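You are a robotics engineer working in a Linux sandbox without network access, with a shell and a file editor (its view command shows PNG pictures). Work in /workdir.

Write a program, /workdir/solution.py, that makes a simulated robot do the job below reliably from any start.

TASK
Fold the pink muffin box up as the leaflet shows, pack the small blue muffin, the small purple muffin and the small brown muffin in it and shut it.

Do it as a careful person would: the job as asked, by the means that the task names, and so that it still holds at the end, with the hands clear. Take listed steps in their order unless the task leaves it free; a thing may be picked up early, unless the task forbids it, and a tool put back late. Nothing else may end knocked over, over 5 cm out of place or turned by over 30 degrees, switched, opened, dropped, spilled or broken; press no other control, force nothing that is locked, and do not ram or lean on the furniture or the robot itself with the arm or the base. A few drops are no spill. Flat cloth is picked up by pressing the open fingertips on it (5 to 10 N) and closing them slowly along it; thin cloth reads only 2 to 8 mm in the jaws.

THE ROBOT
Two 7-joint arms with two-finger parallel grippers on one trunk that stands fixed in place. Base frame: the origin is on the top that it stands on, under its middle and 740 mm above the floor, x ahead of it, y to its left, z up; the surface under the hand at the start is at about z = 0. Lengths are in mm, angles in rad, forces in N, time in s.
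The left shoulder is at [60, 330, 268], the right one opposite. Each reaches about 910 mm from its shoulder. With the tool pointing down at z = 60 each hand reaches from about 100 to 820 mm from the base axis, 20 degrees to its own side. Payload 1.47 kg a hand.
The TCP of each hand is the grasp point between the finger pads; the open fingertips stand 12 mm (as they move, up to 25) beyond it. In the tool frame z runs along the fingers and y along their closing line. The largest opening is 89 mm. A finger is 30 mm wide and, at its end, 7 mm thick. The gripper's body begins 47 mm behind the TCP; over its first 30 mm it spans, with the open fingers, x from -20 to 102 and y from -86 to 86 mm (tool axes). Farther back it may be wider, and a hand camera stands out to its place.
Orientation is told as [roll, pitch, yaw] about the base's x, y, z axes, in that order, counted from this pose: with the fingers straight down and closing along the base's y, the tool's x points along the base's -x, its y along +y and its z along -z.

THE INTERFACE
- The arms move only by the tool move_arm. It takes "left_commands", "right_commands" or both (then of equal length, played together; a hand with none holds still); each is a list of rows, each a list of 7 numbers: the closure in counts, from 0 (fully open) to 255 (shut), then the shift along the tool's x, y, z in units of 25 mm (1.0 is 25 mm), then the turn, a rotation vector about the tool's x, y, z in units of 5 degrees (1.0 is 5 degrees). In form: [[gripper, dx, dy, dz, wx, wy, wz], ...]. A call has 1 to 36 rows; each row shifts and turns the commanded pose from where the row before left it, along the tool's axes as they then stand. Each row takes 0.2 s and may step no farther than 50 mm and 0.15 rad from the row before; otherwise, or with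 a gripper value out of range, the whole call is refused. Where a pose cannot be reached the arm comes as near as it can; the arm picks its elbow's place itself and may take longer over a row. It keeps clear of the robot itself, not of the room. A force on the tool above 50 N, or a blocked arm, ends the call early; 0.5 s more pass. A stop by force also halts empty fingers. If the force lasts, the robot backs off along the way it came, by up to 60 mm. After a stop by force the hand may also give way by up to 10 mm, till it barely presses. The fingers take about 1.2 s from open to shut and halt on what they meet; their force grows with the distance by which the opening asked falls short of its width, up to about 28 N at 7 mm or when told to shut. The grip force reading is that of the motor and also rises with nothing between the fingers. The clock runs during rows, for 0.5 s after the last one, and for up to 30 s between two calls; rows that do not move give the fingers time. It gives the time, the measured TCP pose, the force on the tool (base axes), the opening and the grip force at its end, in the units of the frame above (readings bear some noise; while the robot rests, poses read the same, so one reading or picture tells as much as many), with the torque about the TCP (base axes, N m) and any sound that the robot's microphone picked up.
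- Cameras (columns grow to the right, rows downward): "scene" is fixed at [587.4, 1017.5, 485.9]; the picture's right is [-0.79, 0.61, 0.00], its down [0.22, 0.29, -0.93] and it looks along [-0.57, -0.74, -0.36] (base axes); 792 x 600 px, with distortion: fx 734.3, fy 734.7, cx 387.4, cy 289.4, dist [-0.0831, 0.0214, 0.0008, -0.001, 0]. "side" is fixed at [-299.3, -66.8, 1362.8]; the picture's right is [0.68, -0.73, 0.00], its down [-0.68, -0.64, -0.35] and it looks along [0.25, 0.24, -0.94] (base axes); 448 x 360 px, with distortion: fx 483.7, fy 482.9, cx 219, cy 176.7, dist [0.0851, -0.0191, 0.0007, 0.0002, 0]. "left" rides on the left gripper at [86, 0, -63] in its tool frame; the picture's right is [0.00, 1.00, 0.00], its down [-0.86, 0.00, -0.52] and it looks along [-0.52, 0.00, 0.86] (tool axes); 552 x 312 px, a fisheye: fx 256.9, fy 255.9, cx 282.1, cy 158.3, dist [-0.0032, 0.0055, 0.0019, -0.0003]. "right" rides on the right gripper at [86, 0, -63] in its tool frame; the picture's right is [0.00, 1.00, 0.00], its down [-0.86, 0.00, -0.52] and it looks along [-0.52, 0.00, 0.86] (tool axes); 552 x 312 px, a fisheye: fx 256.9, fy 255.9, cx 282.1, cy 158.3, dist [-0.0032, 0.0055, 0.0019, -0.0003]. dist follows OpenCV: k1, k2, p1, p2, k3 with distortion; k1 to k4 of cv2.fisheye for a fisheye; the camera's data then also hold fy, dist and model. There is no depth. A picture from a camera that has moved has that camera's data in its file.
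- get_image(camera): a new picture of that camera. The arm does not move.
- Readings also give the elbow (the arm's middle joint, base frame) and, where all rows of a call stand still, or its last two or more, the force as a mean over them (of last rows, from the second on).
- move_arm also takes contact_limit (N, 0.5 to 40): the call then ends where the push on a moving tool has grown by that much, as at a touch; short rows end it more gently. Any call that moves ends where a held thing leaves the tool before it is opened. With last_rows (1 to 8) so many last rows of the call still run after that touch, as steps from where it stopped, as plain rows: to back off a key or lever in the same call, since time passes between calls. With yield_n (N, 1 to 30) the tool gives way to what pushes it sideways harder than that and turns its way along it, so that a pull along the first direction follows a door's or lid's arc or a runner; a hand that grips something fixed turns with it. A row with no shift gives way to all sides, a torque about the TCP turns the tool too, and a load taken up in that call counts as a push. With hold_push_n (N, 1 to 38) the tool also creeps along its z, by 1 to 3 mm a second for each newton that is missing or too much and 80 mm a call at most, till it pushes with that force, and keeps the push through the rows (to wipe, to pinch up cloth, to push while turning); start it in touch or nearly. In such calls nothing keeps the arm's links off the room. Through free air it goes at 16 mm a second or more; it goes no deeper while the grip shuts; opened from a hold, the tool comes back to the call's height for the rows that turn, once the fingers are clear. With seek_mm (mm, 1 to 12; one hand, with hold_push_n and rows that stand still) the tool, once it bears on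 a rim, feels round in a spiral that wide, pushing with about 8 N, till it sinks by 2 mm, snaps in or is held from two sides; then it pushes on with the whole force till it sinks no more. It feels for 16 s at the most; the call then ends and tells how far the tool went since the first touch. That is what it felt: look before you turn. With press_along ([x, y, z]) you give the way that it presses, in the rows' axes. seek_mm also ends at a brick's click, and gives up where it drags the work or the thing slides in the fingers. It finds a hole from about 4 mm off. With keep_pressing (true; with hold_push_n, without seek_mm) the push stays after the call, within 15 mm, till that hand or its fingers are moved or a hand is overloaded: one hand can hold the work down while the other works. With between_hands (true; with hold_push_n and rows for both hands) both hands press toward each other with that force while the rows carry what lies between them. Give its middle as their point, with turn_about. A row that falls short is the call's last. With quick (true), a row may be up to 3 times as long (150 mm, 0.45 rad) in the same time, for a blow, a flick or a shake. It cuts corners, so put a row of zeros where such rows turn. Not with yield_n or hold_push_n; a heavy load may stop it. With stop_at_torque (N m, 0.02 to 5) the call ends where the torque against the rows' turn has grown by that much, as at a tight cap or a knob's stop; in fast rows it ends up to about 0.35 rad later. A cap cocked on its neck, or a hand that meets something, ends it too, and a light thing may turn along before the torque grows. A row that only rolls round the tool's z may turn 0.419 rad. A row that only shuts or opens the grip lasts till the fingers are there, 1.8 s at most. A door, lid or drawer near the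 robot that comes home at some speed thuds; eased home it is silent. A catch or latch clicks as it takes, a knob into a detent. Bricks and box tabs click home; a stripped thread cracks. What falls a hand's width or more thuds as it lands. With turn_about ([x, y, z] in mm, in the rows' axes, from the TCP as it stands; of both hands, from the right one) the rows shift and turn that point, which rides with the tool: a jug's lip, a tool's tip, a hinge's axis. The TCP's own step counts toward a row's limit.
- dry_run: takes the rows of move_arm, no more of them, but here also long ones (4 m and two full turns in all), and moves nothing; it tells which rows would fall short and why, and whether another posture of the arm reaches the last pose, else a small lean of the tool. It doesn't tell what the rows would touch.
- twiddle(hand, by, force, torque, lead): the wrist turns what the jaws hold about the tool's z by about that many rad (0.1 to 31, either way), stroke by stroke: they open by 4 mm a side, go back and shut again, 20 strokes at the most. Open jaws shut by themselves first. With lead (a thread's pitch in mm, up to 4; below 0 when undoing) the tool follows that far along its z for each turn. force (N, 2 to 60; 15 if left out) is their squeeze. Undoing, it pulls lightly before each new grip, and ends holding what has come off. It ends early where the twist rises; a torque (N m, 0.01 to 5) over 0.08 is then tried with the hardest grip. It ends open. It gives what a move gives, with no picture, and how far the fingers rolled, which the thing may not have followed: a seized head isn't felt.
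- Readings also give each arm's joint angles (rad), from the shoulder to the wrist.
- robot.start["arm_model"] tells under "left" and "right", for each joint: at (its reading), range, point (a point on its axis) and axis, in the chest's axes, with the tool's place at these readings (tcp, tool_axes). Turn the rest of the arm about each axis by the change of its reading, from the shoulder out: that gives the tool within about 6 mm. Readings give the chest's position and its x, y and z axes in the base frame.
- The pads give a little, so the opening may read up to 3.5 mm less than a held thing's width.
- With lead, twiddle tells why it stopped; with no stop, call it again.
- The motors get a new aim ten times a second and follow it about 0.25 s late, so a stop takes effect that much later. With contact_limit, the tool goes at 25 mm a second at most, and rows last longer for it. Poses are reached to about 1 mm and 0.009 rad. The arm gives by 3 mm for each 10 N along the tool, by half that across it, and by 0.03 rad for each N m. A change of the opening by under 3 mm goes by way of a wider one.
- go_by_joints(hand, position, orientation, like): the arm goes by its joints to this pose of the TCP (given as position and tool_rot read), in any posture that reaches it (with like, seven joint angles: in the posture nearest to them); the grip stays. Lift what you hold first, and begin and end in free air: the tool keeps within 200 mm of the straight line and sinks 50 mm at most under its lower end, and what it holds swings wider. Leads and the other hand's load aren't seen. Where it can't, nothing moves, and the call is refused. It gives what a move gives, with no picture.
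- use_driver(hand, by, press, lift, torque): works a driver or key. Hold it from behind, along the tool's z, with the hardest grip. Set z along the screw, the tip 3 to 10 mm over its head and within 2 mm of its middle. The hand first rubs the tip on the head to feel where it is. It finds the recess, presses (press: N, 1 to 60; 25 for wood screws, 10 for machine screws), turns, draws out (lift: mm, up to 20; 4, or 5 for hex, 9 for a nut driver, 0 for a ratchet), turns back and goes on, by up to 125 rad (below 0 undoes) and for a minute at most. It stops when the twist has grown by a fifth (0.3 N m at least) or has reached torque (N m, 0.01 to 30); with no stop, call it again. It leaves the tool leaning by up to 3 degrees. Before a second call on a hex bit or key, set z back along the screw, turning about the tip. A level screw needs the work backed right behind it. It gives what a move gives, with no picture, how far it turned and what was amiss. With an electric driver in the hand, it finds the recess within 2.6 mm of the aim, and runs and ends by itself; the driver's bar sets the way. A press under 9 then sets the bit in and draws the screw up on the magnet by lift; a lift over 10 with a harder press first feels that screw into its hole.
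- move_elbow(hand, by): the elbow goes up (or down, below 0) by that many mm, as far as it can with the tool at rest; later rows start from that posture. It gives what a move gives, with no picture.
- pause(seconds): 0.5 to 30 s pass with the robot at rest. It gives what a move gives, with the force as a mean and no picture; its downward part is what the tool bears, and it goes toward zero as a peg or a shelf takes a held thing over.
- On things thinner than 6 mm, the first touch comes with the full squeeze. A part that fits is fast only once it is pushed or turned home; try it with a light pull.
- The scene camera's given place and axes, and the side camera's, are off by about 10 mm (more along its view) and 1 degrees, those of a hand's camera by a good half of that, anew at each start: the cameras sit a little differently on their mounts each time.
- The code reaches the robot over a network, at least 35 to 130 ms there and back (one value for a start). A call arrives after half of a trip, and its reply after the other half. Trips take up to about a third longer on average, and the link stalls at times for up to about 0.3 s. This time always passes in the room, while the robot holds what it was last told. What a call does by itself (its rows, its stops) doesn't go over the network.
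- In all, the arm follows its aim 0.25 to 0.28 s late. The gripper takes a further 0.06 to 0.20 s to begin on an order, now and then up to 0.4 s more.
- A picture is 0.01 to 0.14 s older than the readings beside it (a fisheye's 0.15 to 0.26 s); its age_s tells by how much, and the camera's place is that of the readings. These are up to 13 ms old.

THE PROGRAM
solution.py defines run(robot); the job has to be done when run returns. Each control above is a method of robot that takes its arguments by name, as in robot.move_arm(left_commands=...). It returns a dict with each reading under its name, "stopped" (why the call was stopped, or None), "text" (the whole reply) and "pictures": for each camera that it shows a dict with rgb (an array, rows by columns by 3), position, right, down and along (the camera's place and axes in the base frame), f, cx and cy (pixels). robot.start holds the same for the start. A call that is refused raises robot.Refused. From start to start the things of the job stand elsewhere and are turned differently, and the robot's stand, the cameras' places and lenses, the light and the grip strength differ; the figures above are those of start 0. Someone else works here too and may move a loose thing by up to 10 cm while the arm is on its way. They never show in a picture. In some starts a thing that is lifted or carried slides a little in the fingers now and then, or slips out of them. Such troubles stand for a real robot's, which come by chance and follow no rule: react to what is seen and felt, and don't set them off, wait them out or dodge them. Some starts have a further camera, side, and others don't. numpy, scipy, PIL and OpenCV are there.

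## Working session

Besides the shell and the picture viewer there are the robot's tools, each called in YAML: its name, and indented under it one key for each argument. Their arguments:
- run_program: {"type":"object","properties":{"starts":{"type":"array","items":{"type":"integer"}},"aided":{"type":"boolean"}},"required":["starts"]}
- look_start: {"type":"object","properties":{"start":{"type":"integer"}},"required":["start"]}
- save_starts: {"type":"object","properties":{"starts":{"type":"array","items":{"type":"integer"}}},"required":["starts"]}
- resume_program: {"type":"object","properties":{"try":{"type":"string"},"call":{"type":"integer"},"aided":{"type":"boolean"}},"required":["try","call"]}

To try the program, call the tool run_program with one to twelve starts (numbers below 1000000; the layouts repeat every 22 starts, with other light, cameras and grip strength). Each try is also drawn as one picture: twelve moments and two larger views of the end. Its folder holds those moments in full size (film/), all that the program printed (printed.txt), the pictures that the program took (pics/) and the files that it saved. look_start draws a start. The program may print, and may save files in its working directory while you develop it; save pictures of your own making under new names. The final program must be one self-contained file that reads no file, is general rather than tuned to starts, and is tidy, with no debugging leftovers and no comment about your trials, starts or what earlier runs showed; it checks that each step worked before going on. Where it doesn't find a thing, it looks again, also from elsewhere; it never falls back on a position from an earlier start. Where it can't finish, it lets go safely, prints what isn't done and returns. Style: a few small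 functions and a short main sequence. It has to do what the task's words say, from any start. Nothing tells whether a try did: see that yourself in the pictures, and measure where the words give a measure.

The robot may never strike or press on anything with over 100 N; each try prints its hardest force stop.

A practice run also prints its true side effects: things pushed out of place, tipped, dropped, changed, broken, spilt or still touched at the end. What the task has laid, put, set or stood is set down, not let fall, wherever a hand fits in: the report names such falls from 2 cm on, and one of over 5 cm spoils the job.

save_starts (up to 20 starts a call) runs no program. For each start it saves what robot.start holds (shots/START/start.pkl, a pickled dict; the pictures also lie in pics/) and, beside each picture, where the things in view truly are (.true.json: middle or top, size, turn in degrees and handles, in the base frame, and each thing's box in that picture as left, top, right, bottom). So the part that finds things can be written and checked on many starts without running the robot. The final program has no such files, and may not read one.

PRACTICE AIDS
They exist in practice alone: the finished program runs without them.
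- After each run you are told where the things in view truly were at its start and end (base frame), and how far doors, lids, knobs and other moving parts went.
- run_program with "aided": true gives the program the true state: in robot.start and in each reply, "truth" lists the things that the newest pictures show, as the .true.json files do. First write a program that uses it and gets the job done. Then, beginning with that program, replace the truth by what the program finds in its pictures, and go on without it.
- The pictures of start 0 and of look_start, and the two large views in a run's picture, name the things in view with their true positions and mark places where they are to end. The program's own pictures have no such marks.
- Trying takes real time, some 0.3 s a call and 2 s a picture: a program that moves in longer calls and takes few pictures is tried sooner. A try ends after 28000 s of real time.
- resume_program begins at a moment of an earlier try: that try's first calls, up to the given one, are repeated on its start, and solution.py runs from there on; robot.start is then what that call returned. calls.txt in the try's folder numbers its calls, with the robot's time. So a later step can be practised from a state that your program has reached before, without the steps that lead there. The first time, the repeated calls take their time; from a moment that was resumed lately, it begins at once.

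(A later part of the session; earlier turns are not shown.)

run_program:
  starts: [3017,4003,4004,4005,4007,4009,4011,4012]
  aided: true

```text
start 3017: the program ran to its end; ended at 803 s after 447 calls; force stops 0; side effects: none; picture: runs/067_start3017/film.png
truly, at the start (base frame, mm): pink muffin box middle [74.0, -149.0, 2.0], turned 174.0 degrees; small blue muffin middle [98.0, 196.0, 21.0], turned 83.0 degrees; pink muffin box inside top [74.0, -151.0, 3.0], turned 174.0 degrees; small purple muffin middle [186.0, 193.0, 21.0], turned 153.0 degrees; small brown muffin middle [273.0, 174.0, 21.0], turned -137.0 degrees; box leaflet middle [336.0, -176.0, 133.0], turned -89.0 degrees; pink muffin box left side middle [176.0, -159.0, 2.0], turned to -0.0 degrees (shut 90.0, open 0.0); pink muffin box left front ear middle [187.0, -53.0, 2.0], turned to -0.0 degrees (shut 90.0, open 0.0); long platter middle [186.0, 189.0, 6.0], turned -97.0 degrees; pink muffin box left back ear middle [165.0, -266.0, 2.0], turned to 0.0 degrees (shut 90.0, open 0.0)
truly, at the end (base frame, mm): pink muffin box middle [345.0, -178.0, 2.0], turned 179.0 degrees; small blue muffin middle [98.0, 196.0, 21.0], turned 83.0 degrees; pink muffin box inside top [345.0, -179.0, 3.0], turned 179.0 degrees; small purple muffin middle [186.0, 193.0, 21.0], turned 153.0 degrees; small brown muffin middle [273.0, 174.0, 21.0], turned -137.0 degrees; pink muffin box left lid wing middle [433.0, -392.0, 2.0], turned to 0.1 degrees (shut 90.0, open 0.0); pink muffin box lid flap middle [339.0, -484.0, 2.0], turned to 0.1 degrees (shut 90.0, open 0.0); pink muffin box lid middle [341.0, -387.0, 2.0], turned to -0.0 degrees (shut 90.0, open 0.0); pink muffin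 box left back ear middle [396.0, -257.0, 31.0], turned to 89.8 degrees (shut 90.0, open 0.0); pink muffin box left side middle [425.0, -179.0, 27.0], turned to 80.8 degrees (shut 90.0, open 0.0); pink muffin box inner wall middle [346.0, -90.0, 45.0], turned to 93.0 degrees (shut 90.0, open 0.0); pink muffin box back wall middle [343.0, -285.0, 2.0], turned to 0.0 degrees (shut 90.0, open 0.0); pink muffin box wall top middle [347.0, -64.0, 45.0], turned to 43.4 degrees (shut 90.0, open 0.0); pink muffin box left front ear middle [438.0, -74.0, 25.0], turned to -21.8 degrees (shut 90.0, open 0.0); box leaflet middle [604.0, -178.0, 133.0], turned -90.0 degrees; pink muffin box right lid wing middle [249.0, -388.0, 2.0], turned to 0.5 degrees (shut 90.0, open 0.0)
truly, parts that move: pink muffin box left side turns from 90 (shut) to 0 (open) degrees: -0 at the start, -0 to 159.9 on the way, 80.8 at the end; pink muffin box left front ear turns from 90 (shut) to 0 (open) degrees: -0 at the start, -74.2 to 7.4 on the way, -21.8 at the end; pink muffin box left back ear turns from 90 (shut) to 0 (open) degrees: 0 at the start, -74.2 to 170.4 on the way, 89.8 at the end; pink muffin box front wall turns from 90 (shut) to 0 (open) degrees: -0 at the start, -0.2 to 88.6 on the way, 51.2 at the end; pink muffin box wall top turns from 90 (shut) to 0 (open) degrees: -0 at the start, -0.4 to 74.9 on the way, 43.4 at the end; pink muffin box back wall turns from 90 (shut) to 0 (open) degrees: -0 at the start, -0.6 to 1.5 on the way, 0 at the end; pink muffin box inner wall turns from 90 (shut) to 0 (open) degrees: 0 at the start, 0 to 154.8 on the way, 93 at the end; pink muffin box left lid wing turns from 90 (shut) to 0 (open) degrees: 0 at the start, 0 to 0.2 on the way, 0.1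 at the end
Again: an ear catches on the blank
Stopped: these creases do not stay folded: front wall, wall top, inner wall, far side, near side. Not done: fold front, fold lid flaps, raise back wall, pack muffins, shut lid, push box back, put leaflet back, leave box shut

start 4003: the program ran to its end; ended at 738 s after 399 calls; force stops 0; side effects: none; picture: runs/067_start4003/film.png
truly, at the start (base frame, mm): pink muffin box middle [150.0, 142.0, 2.0], turned 174.0 degrees; small blue muffin middle [31.0, 527.0, 21.0], turned 74.0 degrees; pink muffin box inside top [150.0, 140.0, 3.0], turned 174.0 degrees; small purple muffin middle [118.0, 510.0, 21.0], turned 144.0 degrees; small brown muffin middle [200.0, 478.0, 21.0], turned -146.0 degrees; box leaflet middle [417.0, 168.0, 133.0], turned -108.0 degrees; pink muffin box left back ear middle [241.0, 25.0, 2.0], turned to 0.0 degrees (shut 90.0, open 0.0); pink muffin box left side middle [252.0, 131.0, 2.0], turned to -0.0 degrees (shut 90.0, open 0.0); pink muffin box left lid wing middle [220.0, -79.0, 2.0], turned to 0.0 degrees (shut 90.0, open 0.0); pink muffin box left front ear middle [262.0, 238.0, 2.0], turned to -0.0 degrees (shut 90.0, open 0.0); folded blue t-shirt middle [292.0, 871.0, 31.0], turned -89.0 degrees; long platter middle [117.0, 506.0, 6.0], turned -106.0 degrees; pink muffin box back wall middle [139.0, 35.0, 2.0], turned to -0.0 degrees (shut 90.0, open 0.0); folded navy t-shirt middle [295.0, 875.0, 10.0], turned -91.0 degrees; pink muffin box lid middle [129.0, -67.0, 2.0], turned to 0.0 degrees (shut 90.0, open 0.0); pink muffin box front wall middle [161.0, 248.0, 2.0], turned to -0.0 degrees (shut 90.0, open 0.0)
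truly, at the end (base frame, mm): pink muffin box middle [349.0, -52.0, 2.0], turned -179.0 degrees; small blue muffin middle [31.0, 527.0, 21.0], turned 74.0 degrees; pink muffin box inside top [349.0, -54.0, 4.0], turned -179.0 degrees; small purple muffin middle [118.0, 510.0, 21.0], turned 144.0 degrees; small brown muffin middle [200.0, 478.0, 21.0], turned -146.0 degrees; pink muffin box left lid wing middle [443.0, -264.0, 2.0], turned to 0.1 degrees (shut 90.0, open 0.0); pink muffin box lid middle [351.0, -262.0, 2.0], turned to 0.0 degrees (shut 90.0, open 0.0); pink muffin box left back ear middle [406.0, -130.0, 34.0], turned to 91.0 degrees (shut 90.0, open 0.0); pink muffin box back wall middle [350.0, -160.0, 2.0], turned to 0.3 degrees (shut 90.0, open 0.0); pink muffin box lid flap middle [352.0, -359.0, 2.0], turned to 0.0 degrees (shut 90.0, open 0.0); pink muffin box right back ear middle [299.0, -130.0, 30.0], turned to 91.8 degrees (shut 90.0, open 0.0); pink muffin box left side middle [432.0, -51.0, 27.0], turned to 74.1 degrees (shut 90.0, open 0.0); pink muffin box right lid wing middle [260.0, -266.0, 2.0], turned to 0.4 degrees (shut 90.0, open 0.0); pink muffin box inner wall middle [348.0, 36.0, 46.0], turned to 93.0 degrees (shut 90.0, open 0.0); pink muffin box wall top middle [347.0, 62.0, 45.0], turned to 42.3 degrees (shut 90.0, open 0.0); pink muffin box left front ear middle [441.0, 54.0, 24.0], turned to -20.7 degrees (shut 90.0, open 0.0)
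truly, parts that move: pink muffin box left back ear turns from 90 (shut) to 0 (open) degrees: 0 at the start, -73.7 to 170.9 on the way, 91 at the end; pink muffin box left side turns from 90 (shut) to 0 (open) degrees: -0 at the start, -0 to 159.8 on the way, 74.1 at the end; pink muffin box left lid wing turns from 90 (shut) to 0 (open) degrees: 0 at the start, 0 to 0.2 on the way, 0.1 at the end; pink muffin box left front ear turns from 90 (shut) to 0 (open) degrees: -0 at the start, -73.7 to 3.2 on the way, -20.7 at the end; pink muffin box back wall turns from 90 (shut) to 0 (open) degrees: -0 at the start, -0.2 to 1.5 on the way, 0.3 at the end; pink muffin box lid turns from 90 (shut) to 0 (open) degrees: 0 at the start, -0.8 to 0.2 on the way, 0 at the end; pink muffin box front wall turns from 90 (shut) to 0 (open) degrees: -0 at the start, -0.2 to 88.5 on the way, 49.9 at the end; pink muffin box inner wall turns from 90 (shut) to 0 (open) degrees: 0 at the start, 0 to 154.8 on the way, 93 at the end
Again: an ear catches on the blank
Stopped: these creases do not stay folded: front wall, wall top, inner wall, far side, near side. Not done: fold front, fold lid flaps, raise back wall, pack muffins, shut lid, push box back, put leaflet back, leave box shut

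start 4004: the program ran to its end; ended at 671 s after 353 calls; force stops 0; side effects: none; picture: runs/067_start4004/film.png
truly, at the start (base frame, mm): pink muffin box middle [194.0, 155.0, 2.0], turned 176.0 degrees; small blue muffin middle [206.0, 473.0, 21.0], turned -111.0 degrees; pink muffin box inside top [194.0, 153.0, 3.0], turned 176.0 degrees; small purple muffin middle [121.0, 497.0, 21.0], turned -41.0 degrees; small brown muffin middle [42.0, 537.0, 21.0], turned 29.0 degrees; box leaflet middle [417.0, 121.0, 133.0], turned -92.0 degrees; pink muffin box left back ear middle [289.0, 41.0, 2.0], turned to 0.0 degrees (shut 90.0, open 0.0); pink muffin box left side middle [296.0, 148.0, 2.0], turned to -0.0 degrees (shut 90.0, open 0.0); pink muffin box left lid wing middle [271.0, -64.0, 2.0], turned to 0.0 degrees (shut 90.0, open 0.0); pink muffin box back wall middle [187.0, 48.0, 2.0], turned to -0.0 degrees (shut 90.0, open 0.0); pink muffin box left front ear middle [303.0, 255.0, 2.0], turned to -0.0 degrees (shut 90.0, open 0.0); pink muffin box lid middle [180.0, -54.0, 2.0], turned to 0.0 degrees (shut 90.0, open 0.0); folded blue t-shirt middle [292.0, 871.0, 31.0], turned -89.0 degrees; pink muffin box front wall middle [202.0, 262.0, 2.0], turned to -0.0 degrees (shut 90.0, open 0.0); long platter middle [123.0, 501.0, 6.0], turned 69.0 degrees; pink muffin box wall top middle [204.0, 291.0, 2.0], turned to -0.0 degrees (shut 90.0, open 0.0)
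truly, at the end (base frame, mm): pink muffin box middle [319.0, -22.0, 2.0], turned -173.0 degrees; small blue muffin middle [206.0, 473.0, 21.0], turned -111.0 degrees; pink muffin box inside top [319.0, -24.0, 4.0], turned -173.0 degrees; small purple muffin middle [121.0, 497.0, 21.0], turned -41.0 degrees; small brown muffin middle [42.0, 537.0, 21.0], turned 29.0 degrees; pink muffin box left lid wing middle [436.0, -222.0, 2.0], turned to 0.3 degrees (shut 90.0, open 0.0); pink muffin box lid middle [345.0, -230.0, 2.0], turned to 0.1 degrees (shut 90.0, open 0.0); pink muffin box lid flap middle [357.0, -326.0, 2.0], turned to 0.0 degrees (shut 90.0, open 0.0); pink muffin box left back ear middle [377.0, -94.0, 27.0], turned to 90.6 degrees (shut 90.0, open 0.0); pink muffin box back wall middle [332.0, -129.0, 2.0], turned to 0.2 degrees (shut 90.0, open 0.0); pink muffin box left side middle [395.0, -13.0, 28.0], turned to 89.4 degrees (shut 90.0, open 0.0); pink muffin box right lid wing middle [254.0, -245.0, 2.0], turned to 0.0 degrees (shut 90.0, open 0.0); pink muffin box wall top middle [309.0, 55.0, 54.0], turned to 89.4 degrees (shut 90.0, open 0.0); pink muffin box left front ear middle [356.0, 61.0, 28.0], turned to 89.6 degrees (shut 90.0, open 0.0); pink muffin box right back ear middle [265.0, -107.0, 38.0], turned to 92.1 degrees (shut 90.0, open 0.0); pink muffin box inner wall middle [310.0, 52.0, 28.0], turned to 89.8 degrees (shut 90.0, open 0.0)
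truly, parts that move: pink muffin box left back ear turns from 90 (shut) to 0 (open) degrees: 0 at the start, -72.5 to 169.5 on the way, 90.6 at the end; pink muffin box left side turns from 90 (shut) to 0 (open) degrees: -0 at the start, -0 to 159.4 on the way, 89.4 at the end; pink muffin box left lid wing turns from 90 (shut) to 0 (open) degrees: 0 at the start, 0 to 0.3 on the way, 0.3 at the end; pink muffin box back wall turns from 90 (shut) to 0 (open) degrees: -0 at the start, -0.2 to 1.7 on the way, 0.2 at the end; pink muffin box left front ear turns from 90 (shut) to 0 (open) degrees: -0 at the start, -72.6 to 169.6 on the way, 89.6 at the end; pink muffin box lid turns from 90 (shut) to 0 (open) degrees: 0 at the start, -0.7 to 0.2 on the way, 0.1 at the end; pink muffin box front wall turns from 90 (shut) to 0 (open) degrees: -0 at the start, -0.2 to 90.7 on the way, 89.4 at the end; pink muffin box wall top turns from 90 (shut) to 0 (open) degrees: -0 at the start, -0.3 to 90.9 on the way, 89.4 at the end
Again: an ear catches on the blank
Stopped: these creases do not stay folded: front wall, wall top, inner wall, far side, near side. Not done: fold front, fold lid flaps, raise back wall, pack muffins, shut lid, push box back, put leaflet back, leave box shut

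start 4005: the program ran to its end; ended at 289 s after 162 calls; force stops 0; side effects: none; picture: runs/067_start4005/film.png
truly, at the start (base frame, mm): pink muffin box middle [126.0, 154.0, 2.0], turned 166.0 degrees; small blue muffin middle [213.0, 589.0, 21.0], turned 33.0 degrees; pink muffin box inside top [126.0, 153.0, 3.0], turned 166.0 degrees; small purple muffin middle [268.0, 519.0, 21.0], turned 103.0 degrees; small brown muffin middle [309.0, 441.0, 21.0], turned 173.0 degrees; box leaflet middle [396.0, 110.0, 133.0], turned -89.0 degrees; pink muffin box left back ear middle [199.0, 26.0, 2.0], turned to 0.0 degrees (shut 90.0, open 0.0); pink muffin box left side middle [225.0, 130.0, 2.0], turned to -0.0 degrees (shut 90.0, open 0.0); folded blue t-shirt middle [292.0, 871.0, 31.0], turned -89.0 degrees; pink muffin box left lid wing middle [164.0, -74.0, 2.0], turned to 0.0 degrees (shut 90.0, open 0.0); pink muffin box left front ear middle [251.0, 234.0, 2.0], turned to -0.0 degrees (shut 90.0, open 0.0); folded navy t-shirt middle [295.0, 875.0, 10.0], turned -91.0 degrees; pink muffin box back wall middle [100.0, 50.0, 2.0], turned to -0.0 degrees (shut 90.0, open 0.0); long platter middle [264.0, 517.0, 6.0], turned -147.0 degrees; pink muffin box lid middle [75.0, -49.0, 2.0], turned to 0.0 degrees (shut 90.0, open 0.0); pink muffin box front wall middle [152.0, 259.0, 2.0], turned to -0.0 degrees (shut 90.0, open 0.0)
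truly, at the end (base frame, mm): pink muffin box middle [335.0, -10.0, 2.0], turned -178.0 degrees; small blue muffin middle [213.0, 589.0, 21.0], turned 33.0 degrees; pink muffin box inside top [335.0, -11.0, 3.0], turned -178.0 degrees; small purple muffin middle [268.0, 519.0, 21.0], turned 103.0 degrees; small brown muffin middle [309.0, 441.0, 21.0], turned 173.0 degrees; pink muffin box right back ear middle [257.0, -118.0, 27.0], turned to -9.7 degrees (shut 90.0, open 0.0); pink muffin box back wall middle [338.0, -117.0, 2.0], turned to 0.0 degrees (shut 90.0, open 0.0); pink muffin box lid middle [340.0, -219.0, 2.0], turned to 0.0 degrees (shut 90.0, open 0.0); pink muffin box right lid wing middle [249.0, -225.0, 2.0], turned to 0.1 degrees (shut 90.0, open 0.0); pink muffin box right side middle [259.0, -12.0, 27.0], turned to 90.5 degrees (shut 90.0, open 0.0); pink muffin box left back ear middle [431.0, -108.0, 27.0], turned to -36.2 degrees (shut 90.0, open 0.0); pink muffin box left side middle [411.0, -8.0, 27.0], turned to 89.9 degrees (shut 90.0, open 0.0); pink muffin box left lid wing middle [432.0, -220.0, 2.0], turned to 0.0 degrees (shut 90.0, open 0.0); pink muffin box lid flap middle [343.0, -316.0, 2.0], turned to 0.0 degrees (shut 90.0, open 0.0); pink muffin box inner wall middle [330.0, 155.0, 2.0], turned to 0.1 degrees (shut 90.0, open 0.0); pink muffin box right front ear middle [238.0, 89.0, 27.0], turned to -38.2 degrees (shut 90.0, open 0.0)
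truly, parts that move: pink muffin box left back ear turns from 90 (shut) to 0 (open) degrees: 0 at the start, -74.4 to 0.3 on the way, -36.2 at the end; pink muffin box left side turns from 90 (shut) to 0 (open) degrees: -0 at the start, -0 to 159.9 on the way, 89.9 at the end; pink muffin box left lid wing turns from 90 (shut) to 0 (open) degrees: 0 at the start, 0 to 0 on the way, 0 at the end; pink muffin box left front ear turns from 90 (shut) to 0 (open) degrees: -0 at the start, -74.5 to 0.3 on the way, -36.2 at the end; pink muffin box back wall turns from 90 (shut) to 0 (open) degrees: -0 at the start, -0.1 to 0.1 on the way, 0 at the end; pink muffin box lid turns from 90 (shut) to 0 (open) degrees: 0 at the start, -0.1 to 0.1 on the way, 0 at the end; pink muffin box front wall turns from 90 (shut) to 0 (open) degrees: -0 at the start, -0.1 to 0.1 on the way, -0.1 at the end; pink muffin box inner wall turns from 90 (shut) to 0 (open) degrees: 0 at the start, 0 to 0.2 on the way, 0.1 at the end
Again: an ear catches on the blank
Stopped: the right hand was stopped in row 3 (right hand): the arm was blocked; the commanded pose is now the measured one. Not done: fold ears, fold front, fold lid flaps, raise back wall, pack muffins, shut lid, push box back, put leaflet back, leave box shut

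start 4007: the program ran to its end; ended at 1040 s after 589 calls; force stops 2, the hardest at 50 N; side effects: none; picture: runs/067_start4007/film.png
truly, at the start (base frame, mm): pink muffin box middle [74.0, -149.0, 2.0], turned 174.0 degrees; small blue muffin middle [98.0, 196.0, 21.0], turned 83.0 degrees; pink muffin box inside top [74.0, -151.0, 3.0], turned 174.0 degrees; small purple muffin middle [187.0, 193.0, 21.0], turned 153.0 degrees; small brown muffin middle [273.0, 174.0, 21.0], turned -137.0 degrees; box leaflet middle [336.0, -176.0, 133.0], turned -89.0 degrees; pink muffin box left front ear middle [187.0, -53.0, 2.0], turned to -0.0 degrees (shut 90.0, open 0.0); pink muffin box left side middle [176.0, -160.0, 2.0], turned to -0.0 degrees (shut 90.0, open 0.0); long platter middle [186.0, 189.0, 6.0], turned -97.0 degrees; pink muffin box left back ear middle [165.0, -266.0, 2.0], turned to 0.0 degrees (shut 90.0, open 0.0); folded blue t-shirt middle [242.0, 571.0, 31.0], turned -89.0 degrees; pink muffin box front wall middle [85.0, -42.0, 2.0], turned to -0.0 degrees (shut 90.0, open 0.0); pink muffin box wall top middle [88.0, -14.0, 2.0], turned to -0.0 degrees (shut 90.0, open 0.0)
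truly, at the end (base frame, mm): pink muffin box middle [146.0, -61.0, 2.0], turned 179.0 degrees; pink muffin box inside top [146.0, -63.0, 3.0], turned 179.0 degrees; small brown muffin middle [146.0, -89.0, 20.0], turned 146.0 degrees; box leaflet middle [341.0, -174.0, 133.0], turned -89.0 degrees; pink muffin box left lid wing middle [218.0, -66.0, 30.0], turned to 89.2 degrees (shut 90.0, open 0.0); pink muffin box left side middle [222.0, -62.0, 27.0], turned to 90.2 degrees (shut 90.0, open 0.0); pink muffin box left back ear middle [193.0, -140.0, 27.0], turned to 89.5 degrees (shut 90.0, open 0.0); pink muffin box lid middle [145.0, -68.0, 50.0], turned to 94.2 degrees (shut 90.0, open 0.0); pink muffin box back wall middle [145.0, -144.0, 27.0], turned to 87.6 degrees (shut 90.0, open 0.0); pink muffin box wall top middle [146.0, 18.0, 53.0], turned to 88.1 degrees (shut 90.0, open 0.0); pink muffin box left front ear middle [193.0, 17.0, 27.0], turned to 89.6 degrees (shut 90.0, open 0.0); pink muffin box right back ear middle [97.0, -139.0, 27.0], turned to 89.4 degrees (shut 90.0, open 0.0); pink muffin box lid flap middle [146.0, 9.0, 27.0], turned to 85.5 degrees (shut 90.0, open 0.0); pink muffin box inner wall middle [146.0, 14.0, 28.0], turned to 91.1 degrees (shut 90.0, open 0.0); pink muffin box front wall middle [146.0, 21.0, 27.0], turned to 89.4 degrees (shut 90.0, open 0.0); pink muffin box right lid wing middle [74.0, -65.0, 30.0], turned to 90.6 degrees (shut 90.0, open 0.0)
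truly, parts that move: pink muffin box left front ear turns from 90 (shut) to 0 (open) degrees: -0 at the start, -73.6 to 169.7 on the way, 89.6 at the end; pink muffin box left side turns from 90 (shut) to 0 (open) degrees: -0 at the start, -0 to 159.7 on the way, 90.2 at the end; pink muffin box left back ear turns from 90 (shut) to 0 (open) degrees: 0 at the start, -73.6 to 170.5 on the way, 89.5 at the end; pink muffin box front wall turns from 90 (shut) to 0 (open) degrees: -0 at the start, -0.2 to 90.5 on the way, 89.4 at the end; pink muffin box wall top turns from 90 (shut) to 0 (open) degrees: -0 at the start, -0.3 to 90.7 on the way, 88.1 at the end; pink muffin box inner wall turns from 90 (shut) to 0 (open) degrees: 0 at the start, 0 to 154.8 on the way, 91.1 at the end; pink muffin box back wall turns from 90 (shut) to 0 (open) degrees: -0 at the start, -1.2 to 90.5 on the way, 87.6 at the end; pink muffin box left lid wing turns from 90 (shut) to 0 (open) degrees: 0 at the start, 0 to 167.6 on the way, 89.2 at the end
Again: an ear catches on the blank
Again: the left hand was stopped in row 2 (left hand): the force on the tool passed its limit at 50 N (the readings are from after the stop); the commanded pose is now the measured one
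Again: the left hand was stopped in row 3 (left hand): the force on the tool passed its limit at 50 N (the readings are from after the stop); the commanded pose is now the measured one
The box is folded, packed and shut.

start 4009: the program ran to its end; ended at 1009 s after 542 calls; force stops 0; side effects: none; picture: runs/067_start4009/film.png
truly, at the start (base frame, mm): pink muffin box middle [133.0, -162.0, 2.0], turned 178.0 degrees; small blue muffin middle [69.0, 122.0, 21.0], turned 97.0 degrees; pink muffin box inside top [133.0, -163.0, 3.0], turned 178.0 degrees; small purple muffin middle [156.0, 140.0, 21.0], turned 167.0 degrees; small brown muffin middle [244.0, 142.0, 21.0], turned -123.0 degrees; box leaflet middle [411.0, -202.0, 133.0], turned -91.0 degrees; pink muffin box left side middle [235.0, -164.0, 2.0], turned to -0.0 degrees (shut 90.0, open 0.0); pink muffin box left front ear middle [238.0, -57.0, 2.0], turned to -0.0 degrees (shut 90.0, open 0.0); pink muffin box left back ear middle [232.0, -271.0, 2.0], turned to 0.0 degrees (shut 90.0, open 0.0); long platter middle [156.0, 136.0, 6.0], turned -83.0 degrees; pink muffin box left lid wing middle [219.0, -376.0, 2.0], turned to 0.0 degrees (shut 90.0, open 0.0); pink muffin box front wall middle [136.0, -54.0, 2.0], turned to -0.0 degrees (shut 90.0, open 0.0); pink muffin box back wall middle [130.0, -269.0, 2.0], turned to -0.0 degrees (shut 90.0, open 0.0); pink muffin box wall top middle [137.0, -25.0, 2.0], turned to -0.0 degrees (shut 90.0, open 0.0); pink muffin box inner wall middle [138.0, 3.0, 2.0], turned to 0.0 degrees (shut 90.0, open 0.0)
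truly, at the end (base frame, mm): pink muffin box middle [222.0, -73.0, 2.0], turned 178.0 degrees; small blue muffin middle [251.0, -49.0, 20.0], turned 115.0 degrees; pink muffin box inside top [222.0, -75.0, 3.0], turned 178.0 degrees; small purple muffin middle [189.0, -46.0, 20.0], turned -176.0 degrees; small brown muffin middle [221.0, -99.0, 20.0], turned 166.0 degrees; box leaflet middle [418.0, -203.0, 133.0], turned -90.0 degrees; pink muffin box lid middle [222.0, -80.0, 51.0], turned to 93.5 degrees (shut 90.0, open 0.0); pink muffin box left back ear middle [267.0, -153.0, 27.0], turned to 89.5 degrees (shut 90.0, open 0.0); pink muffin box left lid wing middle [293.0, -80.0, 31.0], turned to 93.1 degrees (shut 90.0, open 0.0); pink muffin box left side middle [298.0, -76.0, 27.0], turned to 90.1 degrees (shut 90.0, open 0.0); pink muffin box back wall middle [219.0, -156.0, 27.0], turned to 87.6 degrees (shut 90.0, open 0.0); pink muffin box wall top middle [225.0, 6.0, 53.0], turned to 88.4 degrees (shut 90.0, open 0.0); pink muffin box right back ear middle [171.0, -150.0, 27.0], turned to 89.4 degrees (shut 90.0, open 0.0); pink muffin box right lid wing middle [151.0, -75.0, 31.0], turned to 93.8 degrees (shut 90.0, open 0.0); pink muffin box left front ear middle [272.0, 4.0, 27.0], turned to 89.6 degrees (shut 90.0, open 0.0); pink muffin box lid flap middle [224.0, -3.0, 28.0], turned to 86.2 degrees (shut 90.0, open 0.0)
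truly, parts that move: pink muffin box left side turns from 90 (shut) to 0 (open) degrees: -0 at the start, -0 to 159.4 on the way, 90.1 at the end; pink muffin box left front ear turns from 90 (shut) to 0 (open) degrees: -0 at the start, -72.6 to 168.6 on the way, 89.6 at the end; pink muffin box left back ear turns from 90 (shut) to 0 (open) degrees: 0 at the start, -72.6 to 170.2 on the way, 89.5 at the end; pink muffin box left lid wing turns from 90 (shut) to 0 (open) degrees: 0 at the start, 0 to 171.6 on the way, 93.1 at the end; pink muffin box front wall turns from 90 (shut) to 0 (open) degrees: -0 at the start, -0.2 to 90.6 on the way, 89.4 at the end; pink muffin box back wall turns from 90 (shut) to 0 (open) degrees: -0 at the start, -1.1 to 90.5 on the way, 87.6 at the end; pink muffin box wall top turns from 90 (shut) to 0 (open) degrees: -0 at the start, -0.3 to 91.3 on the way, 88.4 at the end; pink muffin box inner wall turns from 90 (shut) to 0 (open) degrees: 0 at the start, 0 to 154.8 on the way, 90.8 at the end
Again: an ear catches on the blank
The box is folded, packed and shut.

start 4011: the program ran to its end; ended at 978 s after 546 calls; force stops 0; side effects: none; picture: runs/067_start4011/film.png
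truly, at the start (base frame, mm): pink muffin box middle [161.0, -194.0, 2.0], turned 180.0 degrees; small blue muffin middle [365.0, 224.0, 21.0], turned -65.0 degrees; pink muffin box inside top [161.0, -195.0, 3.0], turned 180.0 degrees; small purple muffin middle [289.0, 179.0, 21.0], turned 5.0 degrees; small brown muffin middle [205.0, 150.0, 21.0], turned 75.0 degrees; box leaflet middle [403.0, -168.0, 133.0], turned -93.0 degrees; long platter middle [287.0, 183.0, 6.0], turned 115.0 degrees; pink muffin box left side middle [263.0, -194.0, 2.0], turned to -0.0 degrees (shut 90.0, open 0.0); folded blue t-shirt middle [292.0, 571.0, 31.0], turned -89.0 degrees; pink muffin box left front ear middle [263.0, -86.0, 2.0], turned to -0.0 degrees (shut 90.0, open 0.0); pink muffin box left back ear middle [263.0, -301.0, 2.0], turned to 0.0 degrees (shut 90.0, open 0.0); folded navy t-shirt middle [295.0, 575.0, 10.0], turned -91.0 degrees; pink muffin box left lid wing middle [252.0, -406.0, 2.0], turned to 0.0 degrees (shut 90.0, open 0.0); pink muffin box front wall middle [161.0, -86.0, 2.0], turned to -0.0 degrees (shut 90.0, open 0.0)
truly, at the end (base frame, mm): pink muffin box middle [211.0, -49.0, 2.0], turned 180.0 degrees; small blue muffin middle [214.0, -81.0, 20.0], turned -137.0 degrees; pink muffin box inside top [211.0, -51.0, 3.0], turned 180.0 degrees; small purple muffin middle [179.0, -26.0, 20.0], turned 29.0 degrees; small brown muffin middle [238.0, -26.0, 20.0], turned 94.0 degrees; box leaflet middle [408.0, -174.0, 133.0], turned -91.0 degrees; pink muffin box lid middle [211.0, -56.0, 51.0], turned to 93.3 degrees (shut 90.0, open 0.0); pink muffin box left back ear middle [258.0, -128.0, 27.0], turned to 89.5 degrees (shut 90.0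, open 0.0); pink muffin box left lid wing middle [283.0, -54.0, 32.0], turned to 89.6 degrees (shut 90.0, open 0.0); pink muffin box left side middle [287.0, -50.0, 27.0], turned to 89.9 degrees (shut 90.0, open 0.0); pink muffin box back wall middle [210.0, -132.0, 27.0], turned to 87.6 degrees (shut 90.0, open 0.0); pink muffin box wall top middle [211.0, 29.0, 53.0], turned to 86.8 degrees (shut 90.0, open 0.0); pink muffin box left front ear middle [258.0, 29.0, 27.0], turned to 89.6 degrees (shut 90.0, open 0.0); pink muffin box lid flap middle [211.0, 21.0, 29.0], turned to 86.4 degrees (shut 90.0, open 0.0); pink muffin box inner wall middle [211.0, 25.0, 28.0], turned to 92.3 degrees (shut 90.0, open 0.0); pink muffin box front wall middle [211.0, 32.0, 27.0], turned to 89.4 degrees (shut 90.0, open 0.0)
truly, parts that move: pink muffin box left side turns from 90 (shut) to 0 (open) degrees: -0 at the start, -0 to 159.3 on the way, 89.9 at the end; pink muffin box left front ear turns from 90 (shut) to 0 (open) degrees: -0 at the start, -72.3 to 170.1 on the way, 89.6 at the end; pink muffin box left back ear turns from 90 (shut) to 0 (open) degrees: 0 at the start, -72.3 to 171.2 on the way, 89.5 at the end; pink muffin box left lid wing turns from 90 (shut) to 0 (open) degrees: 0 at the start, 0 to 167.7 on the way, 89.6 at the end; pink muffin box front wall turns from 90 (shut) to 0 (open) degrees: -0 at the start, -0.2 to 90.5 on the way, 89.4 at the end; pink muffin box wall top turns from 90 (shut) to 0 (open) degrees: -0 at the start, -0.3 to 90.4 on the way, 86.8 at the end; pink muffin box back wall turns from 90 (shut) to 0 (open) degrees: -0 at the start, -1.6 to 90.5 on the way, 87.6 at the end; pink muffin box inner wall turns from 90 (shut) to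 0 (open) degrees: 0 at the start, 0 to 154.8 on the way, 92.3 at the end
Again: an ear catches on the blank
The box is folded, packed and shut.

start 4012: the program ran to its end; ended at 1035 s after 553 calls; force stops 0; side effects: none; picture: runs/067_start4012/film.png
truly, at the start (base frame, mm): pink muffin box middle [129.0, -174.0, 2.0], turned -179.0 degrees; small blue muffin middle [192.0, 174.0, 21.0], turned 109.0 degrees; pink muffin box inside top [129.0, -176.0, 3.0], turned -179.0 degrees; small purple muffin middle [273.0, 210.0, 21.0], turned 179.0 degrees; small brown muffin middle [359.0, 231.0, 21.0], turned -111.0 degrees; box leaflet middle [419.0, -168.0, 133.0], turned -85.0 degrees; long platter middle [274.0, 206.0, 6.0], turned -71.0 degrees; pink muffin box left front ear middle [230.0, -65.0, 2.0], turned to -0.0 degrees (shut 90.0, open 0.0); pink muffin box left side middle [232.0, -173.0, 2.0], turned to -0.0 degrees (shut 90.0, open 0.0); pink muffin box left back ear middle [233.0, -280.0, 2.0], turned to 0.0 degrees (shut 90.0, open 0.0); pink muffin box front wall middle [128.0, -67.0, 2.0], turned to -0.0 degrees (shut 90.0, open 0.0); folded blue t-shirt middle [292.0, 571.0, 31.0], turned -89.0 degrees; pink muffin box wall top middle [127.0, -38.0, 2.0], turned to -0.0 degrees (shut 90.0, open 0.0); pink muffin box inner wall middle [127.0, -10.0, 2.0], turned to 0.0 degrees (shut 90.0, open 0.0); folded navy t-shirt middle [295.0, 575.0, 10.0], turned -91.0 degrees
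truly, at the end (base frame, mm): pink muffin box middle [218.0, -21.0, 2.0], turned 179.0 degrees; pink muffin box inside top [218.0, -23.0, 3.0], turned 179.0 degrees; small purple muffin middle [184.0, 4.0, 20.0], turned -162.0 degrees; small brown muffin middle [218.0, -52.0, 20.0], turned 177.0 degrees; box leaflet middle [428.0, -166.0, 133.0], turned -85.0 degrees; pink muffin box left back ear middle [265.0, -100.0, 27.0], turned to 89.5 degrees (shut 90.0, open 0.0); pink muffin box lid middle [218.0, -28.0, 50.0], turned to 93.9 degrees (shut 90.0, open 0.0); pink muffin box back wall middle [217.0, -104.0, 27.0], turned to 87.6 degrees (shut 90.0, open 0.0); pink muffin box left lid wing middle [290.0, -26.0, 31.0], turned to 90.6 degrees (shut 90.0, open 0.0); pink muffin box left side middle [295.0, -22.0, 27.0], turned to 89.9 degrees (shut 90.0, open 0.0); pink muffin box right back ear middle [169.0, -99.0, 27.0], turned to 89.4 degrees (shut 90.0, open 0.0); pink muffin box wall top middle [219.0, 58.0, 53.0], turned to 89.0 degrees (shut 90.0, open 0.0); pink muffin box right lid wing middle [146.0, -24.0, 31.0], turned to 91.1 degrees (shut 90.0, open 0.0); long platter middle [274.0, 206.0, 6.0], turned -71.0 degrees; pink muffin box right side middle [141.0, -20.0, 27.0], turned to 89.5 degrees (shut 90.0, open 0.0); pink muffin box left front ear middle [266.0, 57.0, 27.0], turned to 89.6 degrees (shut 90.0, open 0.0)
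truly, parts that move: pink muffin box left front ear turns from 90 (shut) to 0 (open) degrees: -0 at the start, -72.3 to 168.6 on the way, 89.6 at the end; pink muffin box left side turns from 90 (shut) to 0 (open) degrees: -0 at the start, -0 to 159.2 on the way, 89.9 at the end; pink muffin box left back ear turns from 90 (shut) to 0 (open) degrees: 0 at the start, -72.2 to 169.5 on the way, 89.5 at the end; pink muffin box front wall turns from 90 (shut) to 0 (open) degrees: -0 at the start, -0.2 to 90.6 on the way, 89.4 at the end; pink muffin box wall top turns from 90 (shut) to 0 (open) degrees: -0 at the start, -0.8 to 92.4 on the way, 89 at the end; pink muffin box inner wall turns from 90 (shut) to 0 (open) degrees: 0 at the start, 0 to 154.8 on the way, 90.2 at the end; pink muffin box back wall turns from 90 (shut) to 0 (open) degrees: -0 at the start, -1.2 to 90.5 on the way, 87.6 at the end; pink muffin box right front ear turns from 90 (shut) to 0 (open) degrees: -0 at the start, -75.7 to 170.6 on the way, 89.6 at the end
Again: an ear catches on the blank
The box is folded, packed and shut.
```

```bash
cd /workdir; for r in runs/067*; do echo $r; grep "PRINT\|INJECT\|short\|SEE!\|END" $r/log.txt | cut -c1-190; done
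```

```text
runs/067_start3017
  SEE! [  76.6 -149.1   -6.2] err [ 2.6 -0.1 -0.2] q0.93 {'wall top': '-19/-0'}
  SEE! [  79.  -146.3   -5.7] err [5.  2.7 0.3] q0.88 {'flap': '-19/0', 'near side': '-9/-0'}
  SEE! [ 132.3 -142.    -8.2] err [ 6.3  3.  -0.2] q0.91 {'wall top': '-10/-0', 'flap': '-9/0', 'near side': '-9/0'}
  SEE! [ 204.2 -151.2  -13.5] err [ 4.2 -1.2  0.5] q0.84 {'flap': '-19/0', 'near side': '-9/0'}
  SEE! [ 263.6 -145.8  -17. ] err [ 2.6  1.2 -0. ] q0.91 {'wall top': '-9/0', 'flap': '-18/0', 'far wing': '-20/0', 'near side': '-10/0'}
  SEE! [ 310.6 -144.3  -19.6] err [ 3.6 -0.3  0.4] q0.97 {'flap': '-7/0', 'far side': '-18/0', 'near side': '-7/0'}
  SEE! [ 329.8 -139.   -20.9] err [2.8 0.  0.1] q0.90 {'flap': '-17/0', 'far wing': '-20/0', 'near side': '-9/0', 'near wing': '-12/0'}
  SEE! [ 330.9 -135.5  -20.7] err [3.9 3.5 0.3] q0.93 {'wall top': '-18/0', 'far front ear': '-19/0', 'far wing': '8/0', 'near side': '-10/0', 'near wing': '-9/0'}
INJECT jam at ear 3
PRINT Again: an ear catches on the blank
  SEE! [ 335.5 -134.1    0.9] err [-0.5 -1.1 -0.1] q0.97 {'far side': '147/90', 'far front ear': '-36/-8', 'far back ear': '-16/91', 'near back ear': '-77/92'}
INJECT shove
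  SEE! [365.7 -99.2   5.8] err [-1.3  0.8 -0.2] q0.93 {'far side': '85/90', 'far front ear': '91/-8', 'near front ear': '91/-41'}
  SEE! [ 334.6 -132.4   -0. ] err [-0.4  1.6 -0. ] q0.94 {'far front ear': '91/-8', 'near front ear': '91/-41'}
  SEE! [ 333.6 -132.8    0.1] err [-1.4  1.2  0.1] q0.94 {'far front ear': '91/-8', 'near front ear': '91/-41'}
  SEE! [ 341.1 -152.1    1.1] err [-0.9  3.9  1.1] q0.94 {'front wall': '57/50', 'wall top': '-10/14', 'inner wall': '100/93', 'far side': '86/73', 'far front ear': '91/-17', 'far wing': '8/
  SEE! [ 345.1 -169.5    0.8] err [-1.9  3.5  0.8] q0.95 {'front wall': '57/50', 'wall top': '10/41', 'inner wall': '100/93', 'far side': '86/73', 'far front ear': '91/-17', 'near front ear'
  SEE! [ 334.7 -135.2    0. ] err [-0.3  2.8  0. ] q0.82 {'front wall': '-20/48', 'wall top': '-21/41', 'inner wall': '-1/93', 'far front ear': '91/-25', 'near side': '77/84', 'near front ea
  SEE! [ 334.  -136.7    0.1] err [-1.   1.3  0.1] q0.98 {'front wall': '0/48', 'wall top': '0/41', 'inner wall': '0/93', 'far front ear': '91/-25', 'near front ear': '91/-41'}
  SEE! [ 334.9 -135.6    0.2] err [-0.1  2.4  0.2] q0.96 {'front wall': '57/48', 'wall top': '-0/41', 'inner wall': '100/93', 'far front ear': '91/-25', 'near front ear': '91/-41'}
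  SEE! [ 340.1 -153.8   -0.6] err [-0.9  3.2  0.4] q0.97 {'wall top': '29/43', 'inner wall': '100/93', 'far side': '86/81', 'far front ear': '91/-22', 'near front ear': '91/-41'}
  SEE! [ 344.4 -175.4   -1. ] err [-0.6  2.6  0. ] q0.96 {'front wall': '57/51', 'wall top': '9/43', 'inner wall': '100/93', 'far side': '86/81', 'far front ear': '91/-22', 'near front ear':
PRINT Stopped: these creases do not stay folded: front wall, wall top, inner wall, far side, near side. Not done: fold front, fold lid flaps, raise back wall, pack muffins, shut lid, push bo
END 803.4
runs/067_start4003
  SEE! [147.6 142.1  -5.9] err [-2.4  0.1  0.1] q1.00 {'flap': '-8/0', 'near side': '-6/-0'}
  SEE! [146.4 141.6  -5.9] err [-3.6 -0.4  0.1] q0.99 {'flap': '-6/0', 'near side': '-6/-0'}
  SEE! [245.9  76.6 -11.5] err [-2.1 -0.4  0.5] q0.96 {'flap': '-9/0', 'far side': '-9/0', 'far wing': '-18/0'}
  SEE! [330.8   3.8 -15.8] err [-2.2 -0.2  0.2] q1.00 {'flap': '-8/0', 'far wing': '-9/0', 'near wing': '-9/0'}
  SEE! [338.2  -1.9 -15.9] err [ 5.2 -5.9  0.1] q0.92 {'wall top': '-9/0', 'flap': '-8/0', 'far side': '7/0', 'near wing': '-9/0'}
INJECT jam at ear 3
PRINT Again: an ear catches on the blank
  SEE! [335.7  -8.    0.6] err [ 1.7 -0.  -0.4] q0.99 {'far side': '157/89', 'far front ear': '-36/-12', 'far back ear': '-36/92', 'near back ear': '-76/92'}
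INJECT shove
  SEE! [367.2  27.2   5.4] err [ 1.2 -0.8 -0.6] q0.96 {'far front ear': '91/-12', 'near front ear': '91/-39'}
  SEE! [337.3  -8.3  -0.4] err [ 2.3  0.7 -0.4] q0.97 {'far front ear': '91/-12', 'near front ear': '91/-39'}
  SEE! [336.8  -9.   -0.4] err [ 1.8  0.  -0.4] q0.98 {'far front ear': '91/-12', 'near front ear': '91/-39'}
INJECT before fold_front
  SEE! [336.1  -8.9  -0.2] err [ 1.1  0.1 -0.2] q0.95 {'far front ear': '91/-12', 'near front ear': '91/-39'}
INJECT shove
  SEE! [368.5  24.6   5.5] err [ 2.5 -0.4 -0.5] q0.95 {'far front ear': '91/-12', 'near front ear': '91/-39'}
  SEE! [335.9  -9.7   0. ] err [ 0.9 -0.7  0. ] q0.97 {'far front ear': '91/-12', 'near front ear': '91/-39'}
  SEE! [336.6  -8.9  -0.3] err [ 1.6  0.1 -0.3] q0.97 {'far front ear': '91/-12', 'near front ear': '91/-39'}
  SEE! [340.8 -32.3  -1.3] err [ 0.8  1.7 -0.3] q0.97 {'wall top': '29/42', 'inner wall': '100/93', 'far side': '86/78', 'far front ear': '91/-21', 'near front ear': '91/-39'}
  SEE! [335.2 -12.1  -0.4] err [ 1.2 -0.1 -0.4] q0.91 {'front wall': '-21/48', 'wall top': '-20/42', 'inner wall': '-0/93', 'far front ear': '91/-26', 'near front ear': '41/-39'}
  SEE! [334.2 -11.9  -0. ] err [ 0.2  0.1 -0. ] q0.97 {'front wall': '56/48', 'wall top': '10/42', 'inner wall': '100/93', 'far front ear': '91/-26', 'near front ear': '91/-39'}
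  SEE! [341.8 -30.8   0.3] err [0.8 2.2 0.3] q0.93 {'front wall': '56/50', 'wall top': '29/42', 'inner wall': '100/93', 'far side': '86/76', 'far front ear': '91/-21', 'far wing': '9/0', 'ne
  SEE! [349.4 -50.6   0.6] err [ 0.4  1.4 -0.4] q0.96 {'wall top': '29/42', 'inner wall': '100/93', 'far side': '86/74', 'far front ear': '91/-21', 'near front ear': '91/-39'}
PRINT Stopped: these creases do not stay folded: front wall, wall top, inner wall, far side, near side. Not done: fold front, fold lid flaps, raise back wall, pack muffins, shut lid, push bo
END 737.5
runs/067_start4004
  SEE! [188.1 159.4  -3.8] err [-5.9  4.4  0.2] q1.00 
  SEE! [190.  158.3  -4.1] err [-4.   3.3 -0.1] q1.00 {'wall top': '10/-0'}
  SEE! [306.2  36.2  -7.7] err [-4.8  3.2  0.3] q1.00 {'wall top': '10/-0'}
  SEE! [331.1   1.9  -8.5] err [-4.9  3.9 -0.5] q0.99 {'wall top': '10/-0', 'far side': '10/0'}
  SEE! [332.2   4.4  -8.5] err [-3.8  6.4 -0.5] q1.00 {'near wing': '-6/0'}
INJECT jam at ear 4
PRINT Again: an ear catches on the blank
  SEE! [333.   -8.8   1.1] err [-1.   0.2  0.1] q0.94 {'far side': '166/88', 'far front ear': '-36/91', 'far back ear': '-36/91', 'near back ear': '-86/93'}
INJECT shove
  SEE! [362.   26.3   6.1] err [-1.   0.3  0.1] q0.98 {'far side': '81/90', 'near front ear': '91/-7'}
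  SEE! [333.5 -10.5  -0. ] err [-0.5 -0.5 -0. ] q0.93 {'near front ear': '91/-7'}
  SEE! [332.9 -10.6   0.1] err [-1.1 -0.6  0.1] q0.95 {'near front ear': '51/-7'}
INJECT before fold_front
  SEE! [332.9 -10.7   0.1] err [-1.1 -0.7  0.1] q0.95 {'near front ear': '91/-7'}
INJECT shove
  SEE! [363.8  22.8   5.7] err [-1.2 -0.2 -0.3] q0.97 {'far side': '80/90', 'near front ear': '91/-7'}
  SEE! [333.9  -9.9   0. ] err [-1.1  0.1  0. ] q0.94 {'near front ear': '91/-7'}
  SEE! [333.8 -10.7   0.2] err [-1.2 -0.7  0.2] q0.97 {'near front ear': '41/-7'}
  SEE! [329.3 -14.9   2.5] err [-3.7  0.1  0.5] q0.96 {'near front ear': '91/-28'}
  SEE! [323.6 -17.4   6.1] err [-1.4  1.6  1.1] q0.96 {'far wing': '8/0', 'near side': '50/62', 'near front ear': '50/-12'}
  SEE! [316.2 -21.2   8. ] err [-2.8  0.8  1. ] q0.93 {'far wing': '8/0', 'near front ear': '51/-10'}
PRINT Stopped: these creases do not stay folded: front wall, wall top, inner wall, far side, near side. Not done: fold front, fold lid flaps, raise back wall, pack muffins, shut lid, push bo
END 670.7
runs/067_start4005
  SEE! [128.  148.  -13.5] err [ 2.  -6.   0.5] q1.00 
  SEE! [130.2 148.3 -13.6] err [ 4.2 -5.7  0.4] q0.98 {'wall top': '9/-0'}
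  SEE! [264.9  65.7 -22.8] err [ 2.9 -5.3  0.2] q1.00 
  SEE! [330.2   5.5 -25.4] err [ 3.2 -4.5  0.6] q1.00 {'flap': '6/0'}
  SEE! [332.9  11.2 -26.1] err [ 5.9  1.2 -0.1] q1.00 {'wall top': '10/0', 'far front ear': '10/0', 'near side': '8/0'}
INJECT jam at ear 1
PRINT Again: an ear catches on the blank
PRINT Stopped: the right hand was stopped in row 3 (right hand): the arm was blocked; the commanded pose is now the measured one. Not done: fold ears, fold front, fold lid flaps, raise back 
END 288.7
runs/067_start4007
  SEE! [  69.7 -149.    -6.4] err [-4.3 -0.  -0.4] q0.99 
  SEE! [ 253.3 -143.3  -16. ] err [-0.7 -2.3  0. ] q0.99 {'far side': '7/0', 'far wing': '9/0'}
  SEE! [ 325.7 -138.   -20.2] err [-0.3 -3.  -0.2] q1.00 {'far wing': '9/0'}
INJECT jam at ear 1
PRINT Again: an ear catches on the blank
  SEE! [ 335.8 -134.2    1.3] err [0.8 1.8 0.3] q1.00 {'far front ear': '-26/-35'}
INJECT shove
  SEE! [ 335.4 -135.8    0. ] err [0.4 2.2 0. ] q0.98 {'far side': '94/88'}
  SEE! [ 334.9 -136.     0.2] err [-0.1  2.   0.2] q0.98 {'far side': '95/88'}
  SEE! [392.9  15.4   0. ] err [0.9 4.4 0. ] q0.97 
INJECT before fold_flap
INJECT shove
  SEE! [419.5 -13.1   3.5] err [0.5 3.9 0.5] q0.95 {'far wing': '50/89'}
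PRINT Again: the left hand was stopped in row 2 (left hand): the force on the tool passed its limit at 50 N (the readings are from after the stop); the commanded pose is now the measured one
PRINT Again: the left hand was stopped in row 3 (left hand): the force on the tool passed its limit at 50 N (the readings are from after the stop); the commanded pose is now the measured one
  SEE! [391.8  16.6   0.3] err [-0.2  4.6  0.3] q0.98 
PRINT The box is folded, packed and shut.
END 1038.6
runs/067_start4009
  SEE! [ 130.3 -167.7   -0.7] err [-2.7 -5.7  1.3] q1.00 
  SEE! [ 134.1 -149.    -1.1] err [ 1.1 13.   0.9] q0.97 {'far wing': '8/0'}
  SEE! [ 246.7 -141.3   -9.1] err [ 0.7 11.7  0.9] q0.98 
  SEE! [ 302.1 -144.5  -12.7] err [ 1.1 11.5  0.3] q0.97 {'wall top': '10/0', 'near side': '5/0'}
  SEE! [ 326.9 -137.5  -14.1] err [ 1.9 12.5 -0.1] q1.00 {'far back ear': '10/0', 'near side': '5/0'}
  SEE! [ 328.7 -139.6  -14.2] err [ 3.7 10.4 -0.2] q0.97 {'inner wall': '10/0'}
INJECT jam at ear 1
PRINT Again: an ear catches on the blank
INJECT shove
  SEE! [332.4 -18.7   0.5] err [-1.6  3.3  0.5] q0.99 {'far wing': '8/0'}
INJECT before raise_back_wall
INJECT shove
PRINT The box is folded, packed and shut.
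END 1006.9
runs/067_start4011
  SEE! [ 160.2 -188.1   -0.3] err [-0.8  5.9 -0.3] q0.98 {'wall top': '10/-0', 'near side': '11/-0'}
  SEE! [ 163.9 -196.9   -0.1] err [ 2.9 -2.9 -0.1] q0.90 {'flap': '-18/0', 'far wing': '-21/0', 'near side': '-11/-0', 'near wing': '-19/0'}
  SEE! [ 247.6 -166.8   -6.6] err [ 3.6 -3.8  0.4] q0.87 {'flap': '-19/0', 'far wing': '-21/0', 'near side': '-11/0'}
  SEE! [ 299.2 -145.9   -9.9] err [4.2 2.1 0.1] q0.91 {'wall top': '-19/-0', 'far side': '7/0', 'far front ear': '-18/0', 'near side': '-10/0', 'near wing': '-9/0'}
  SEE! [ 322.6 -143.2  -11.3] err [ 3.6 -1.2 -0.3] q0.90 {'wall top': '-10/-0', 'flap': '-19/0', 'far side': '-19/0', 'far wing': '-21/0', 'near side': '-10/0', 'near wing': '-18/0'}
  SEE! [ 322.  -141.6  -11.3] err [ 3.   0.4 -0.3] q0.88 {'inner wall': '-18/0', 'flap': '-10/0', 'far front ear': '-10/0', 'near side': '-10/0', 'near wing': '-17/0'}
INJECT jam at ear 1
PRINT Again: an ear catches on the blank
  SEE! [ 337.  -135.8    1.5] err [2.  1.2 0.5] q0.98 {'near back ear': '3/-3'}
INJECT shove
  SEE! [ 367.2 -102.     6.2] err [0.2 2.  0.2] q0.96 {'near back ear': '2/-3'}
  SEE! [ 335.5 -136.4    0.3] err [ 0.5 -0.4  0.3] q0.99 {'near back ear': '3/-3'}
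  SEE! [ 335.8 -133.3    0.3] err [0.8 2.7 0.3] q0.97 {'near back ear': '2/-3'}
INJECT before raise_back_wall
INJECT shove
PRINT The box is folded, packed and shut.
END 975.6
runs/067_start4012
  SEE! [ 130.7 -174.2    0.9] err [ 1.7 -0.2 -0.1] q0.85 {'flap': '-19/0'}
  SEE! [ 126.2 -168.9    0. ] err [-2.8  5.1 -1. ] q1.00 
  SEE! [ 192.1 -158.3   -6. ] err [-3.9  6.7 -1. ] q0.99 
  SEE! [ 274.4 -146.8  -14. ] err [-2.6  5.2 -1. ] q1.00 
  SEE! [ 324.1 -142.   -17.1] err [ 0.1  5.  -1.1] q1.00 
INJECT jam at ear 1
PRINT Again: an ear catches on the blank
INJECT shove
  SEE! [333.3  25.7   0.4] err [-1.7  1.7  0.4] q1.00 {'far wing': '8/0'}
INJECT before fold_wing
INJECT shove
PRINT The box is folded, packed and shut.
END 1033.2
```

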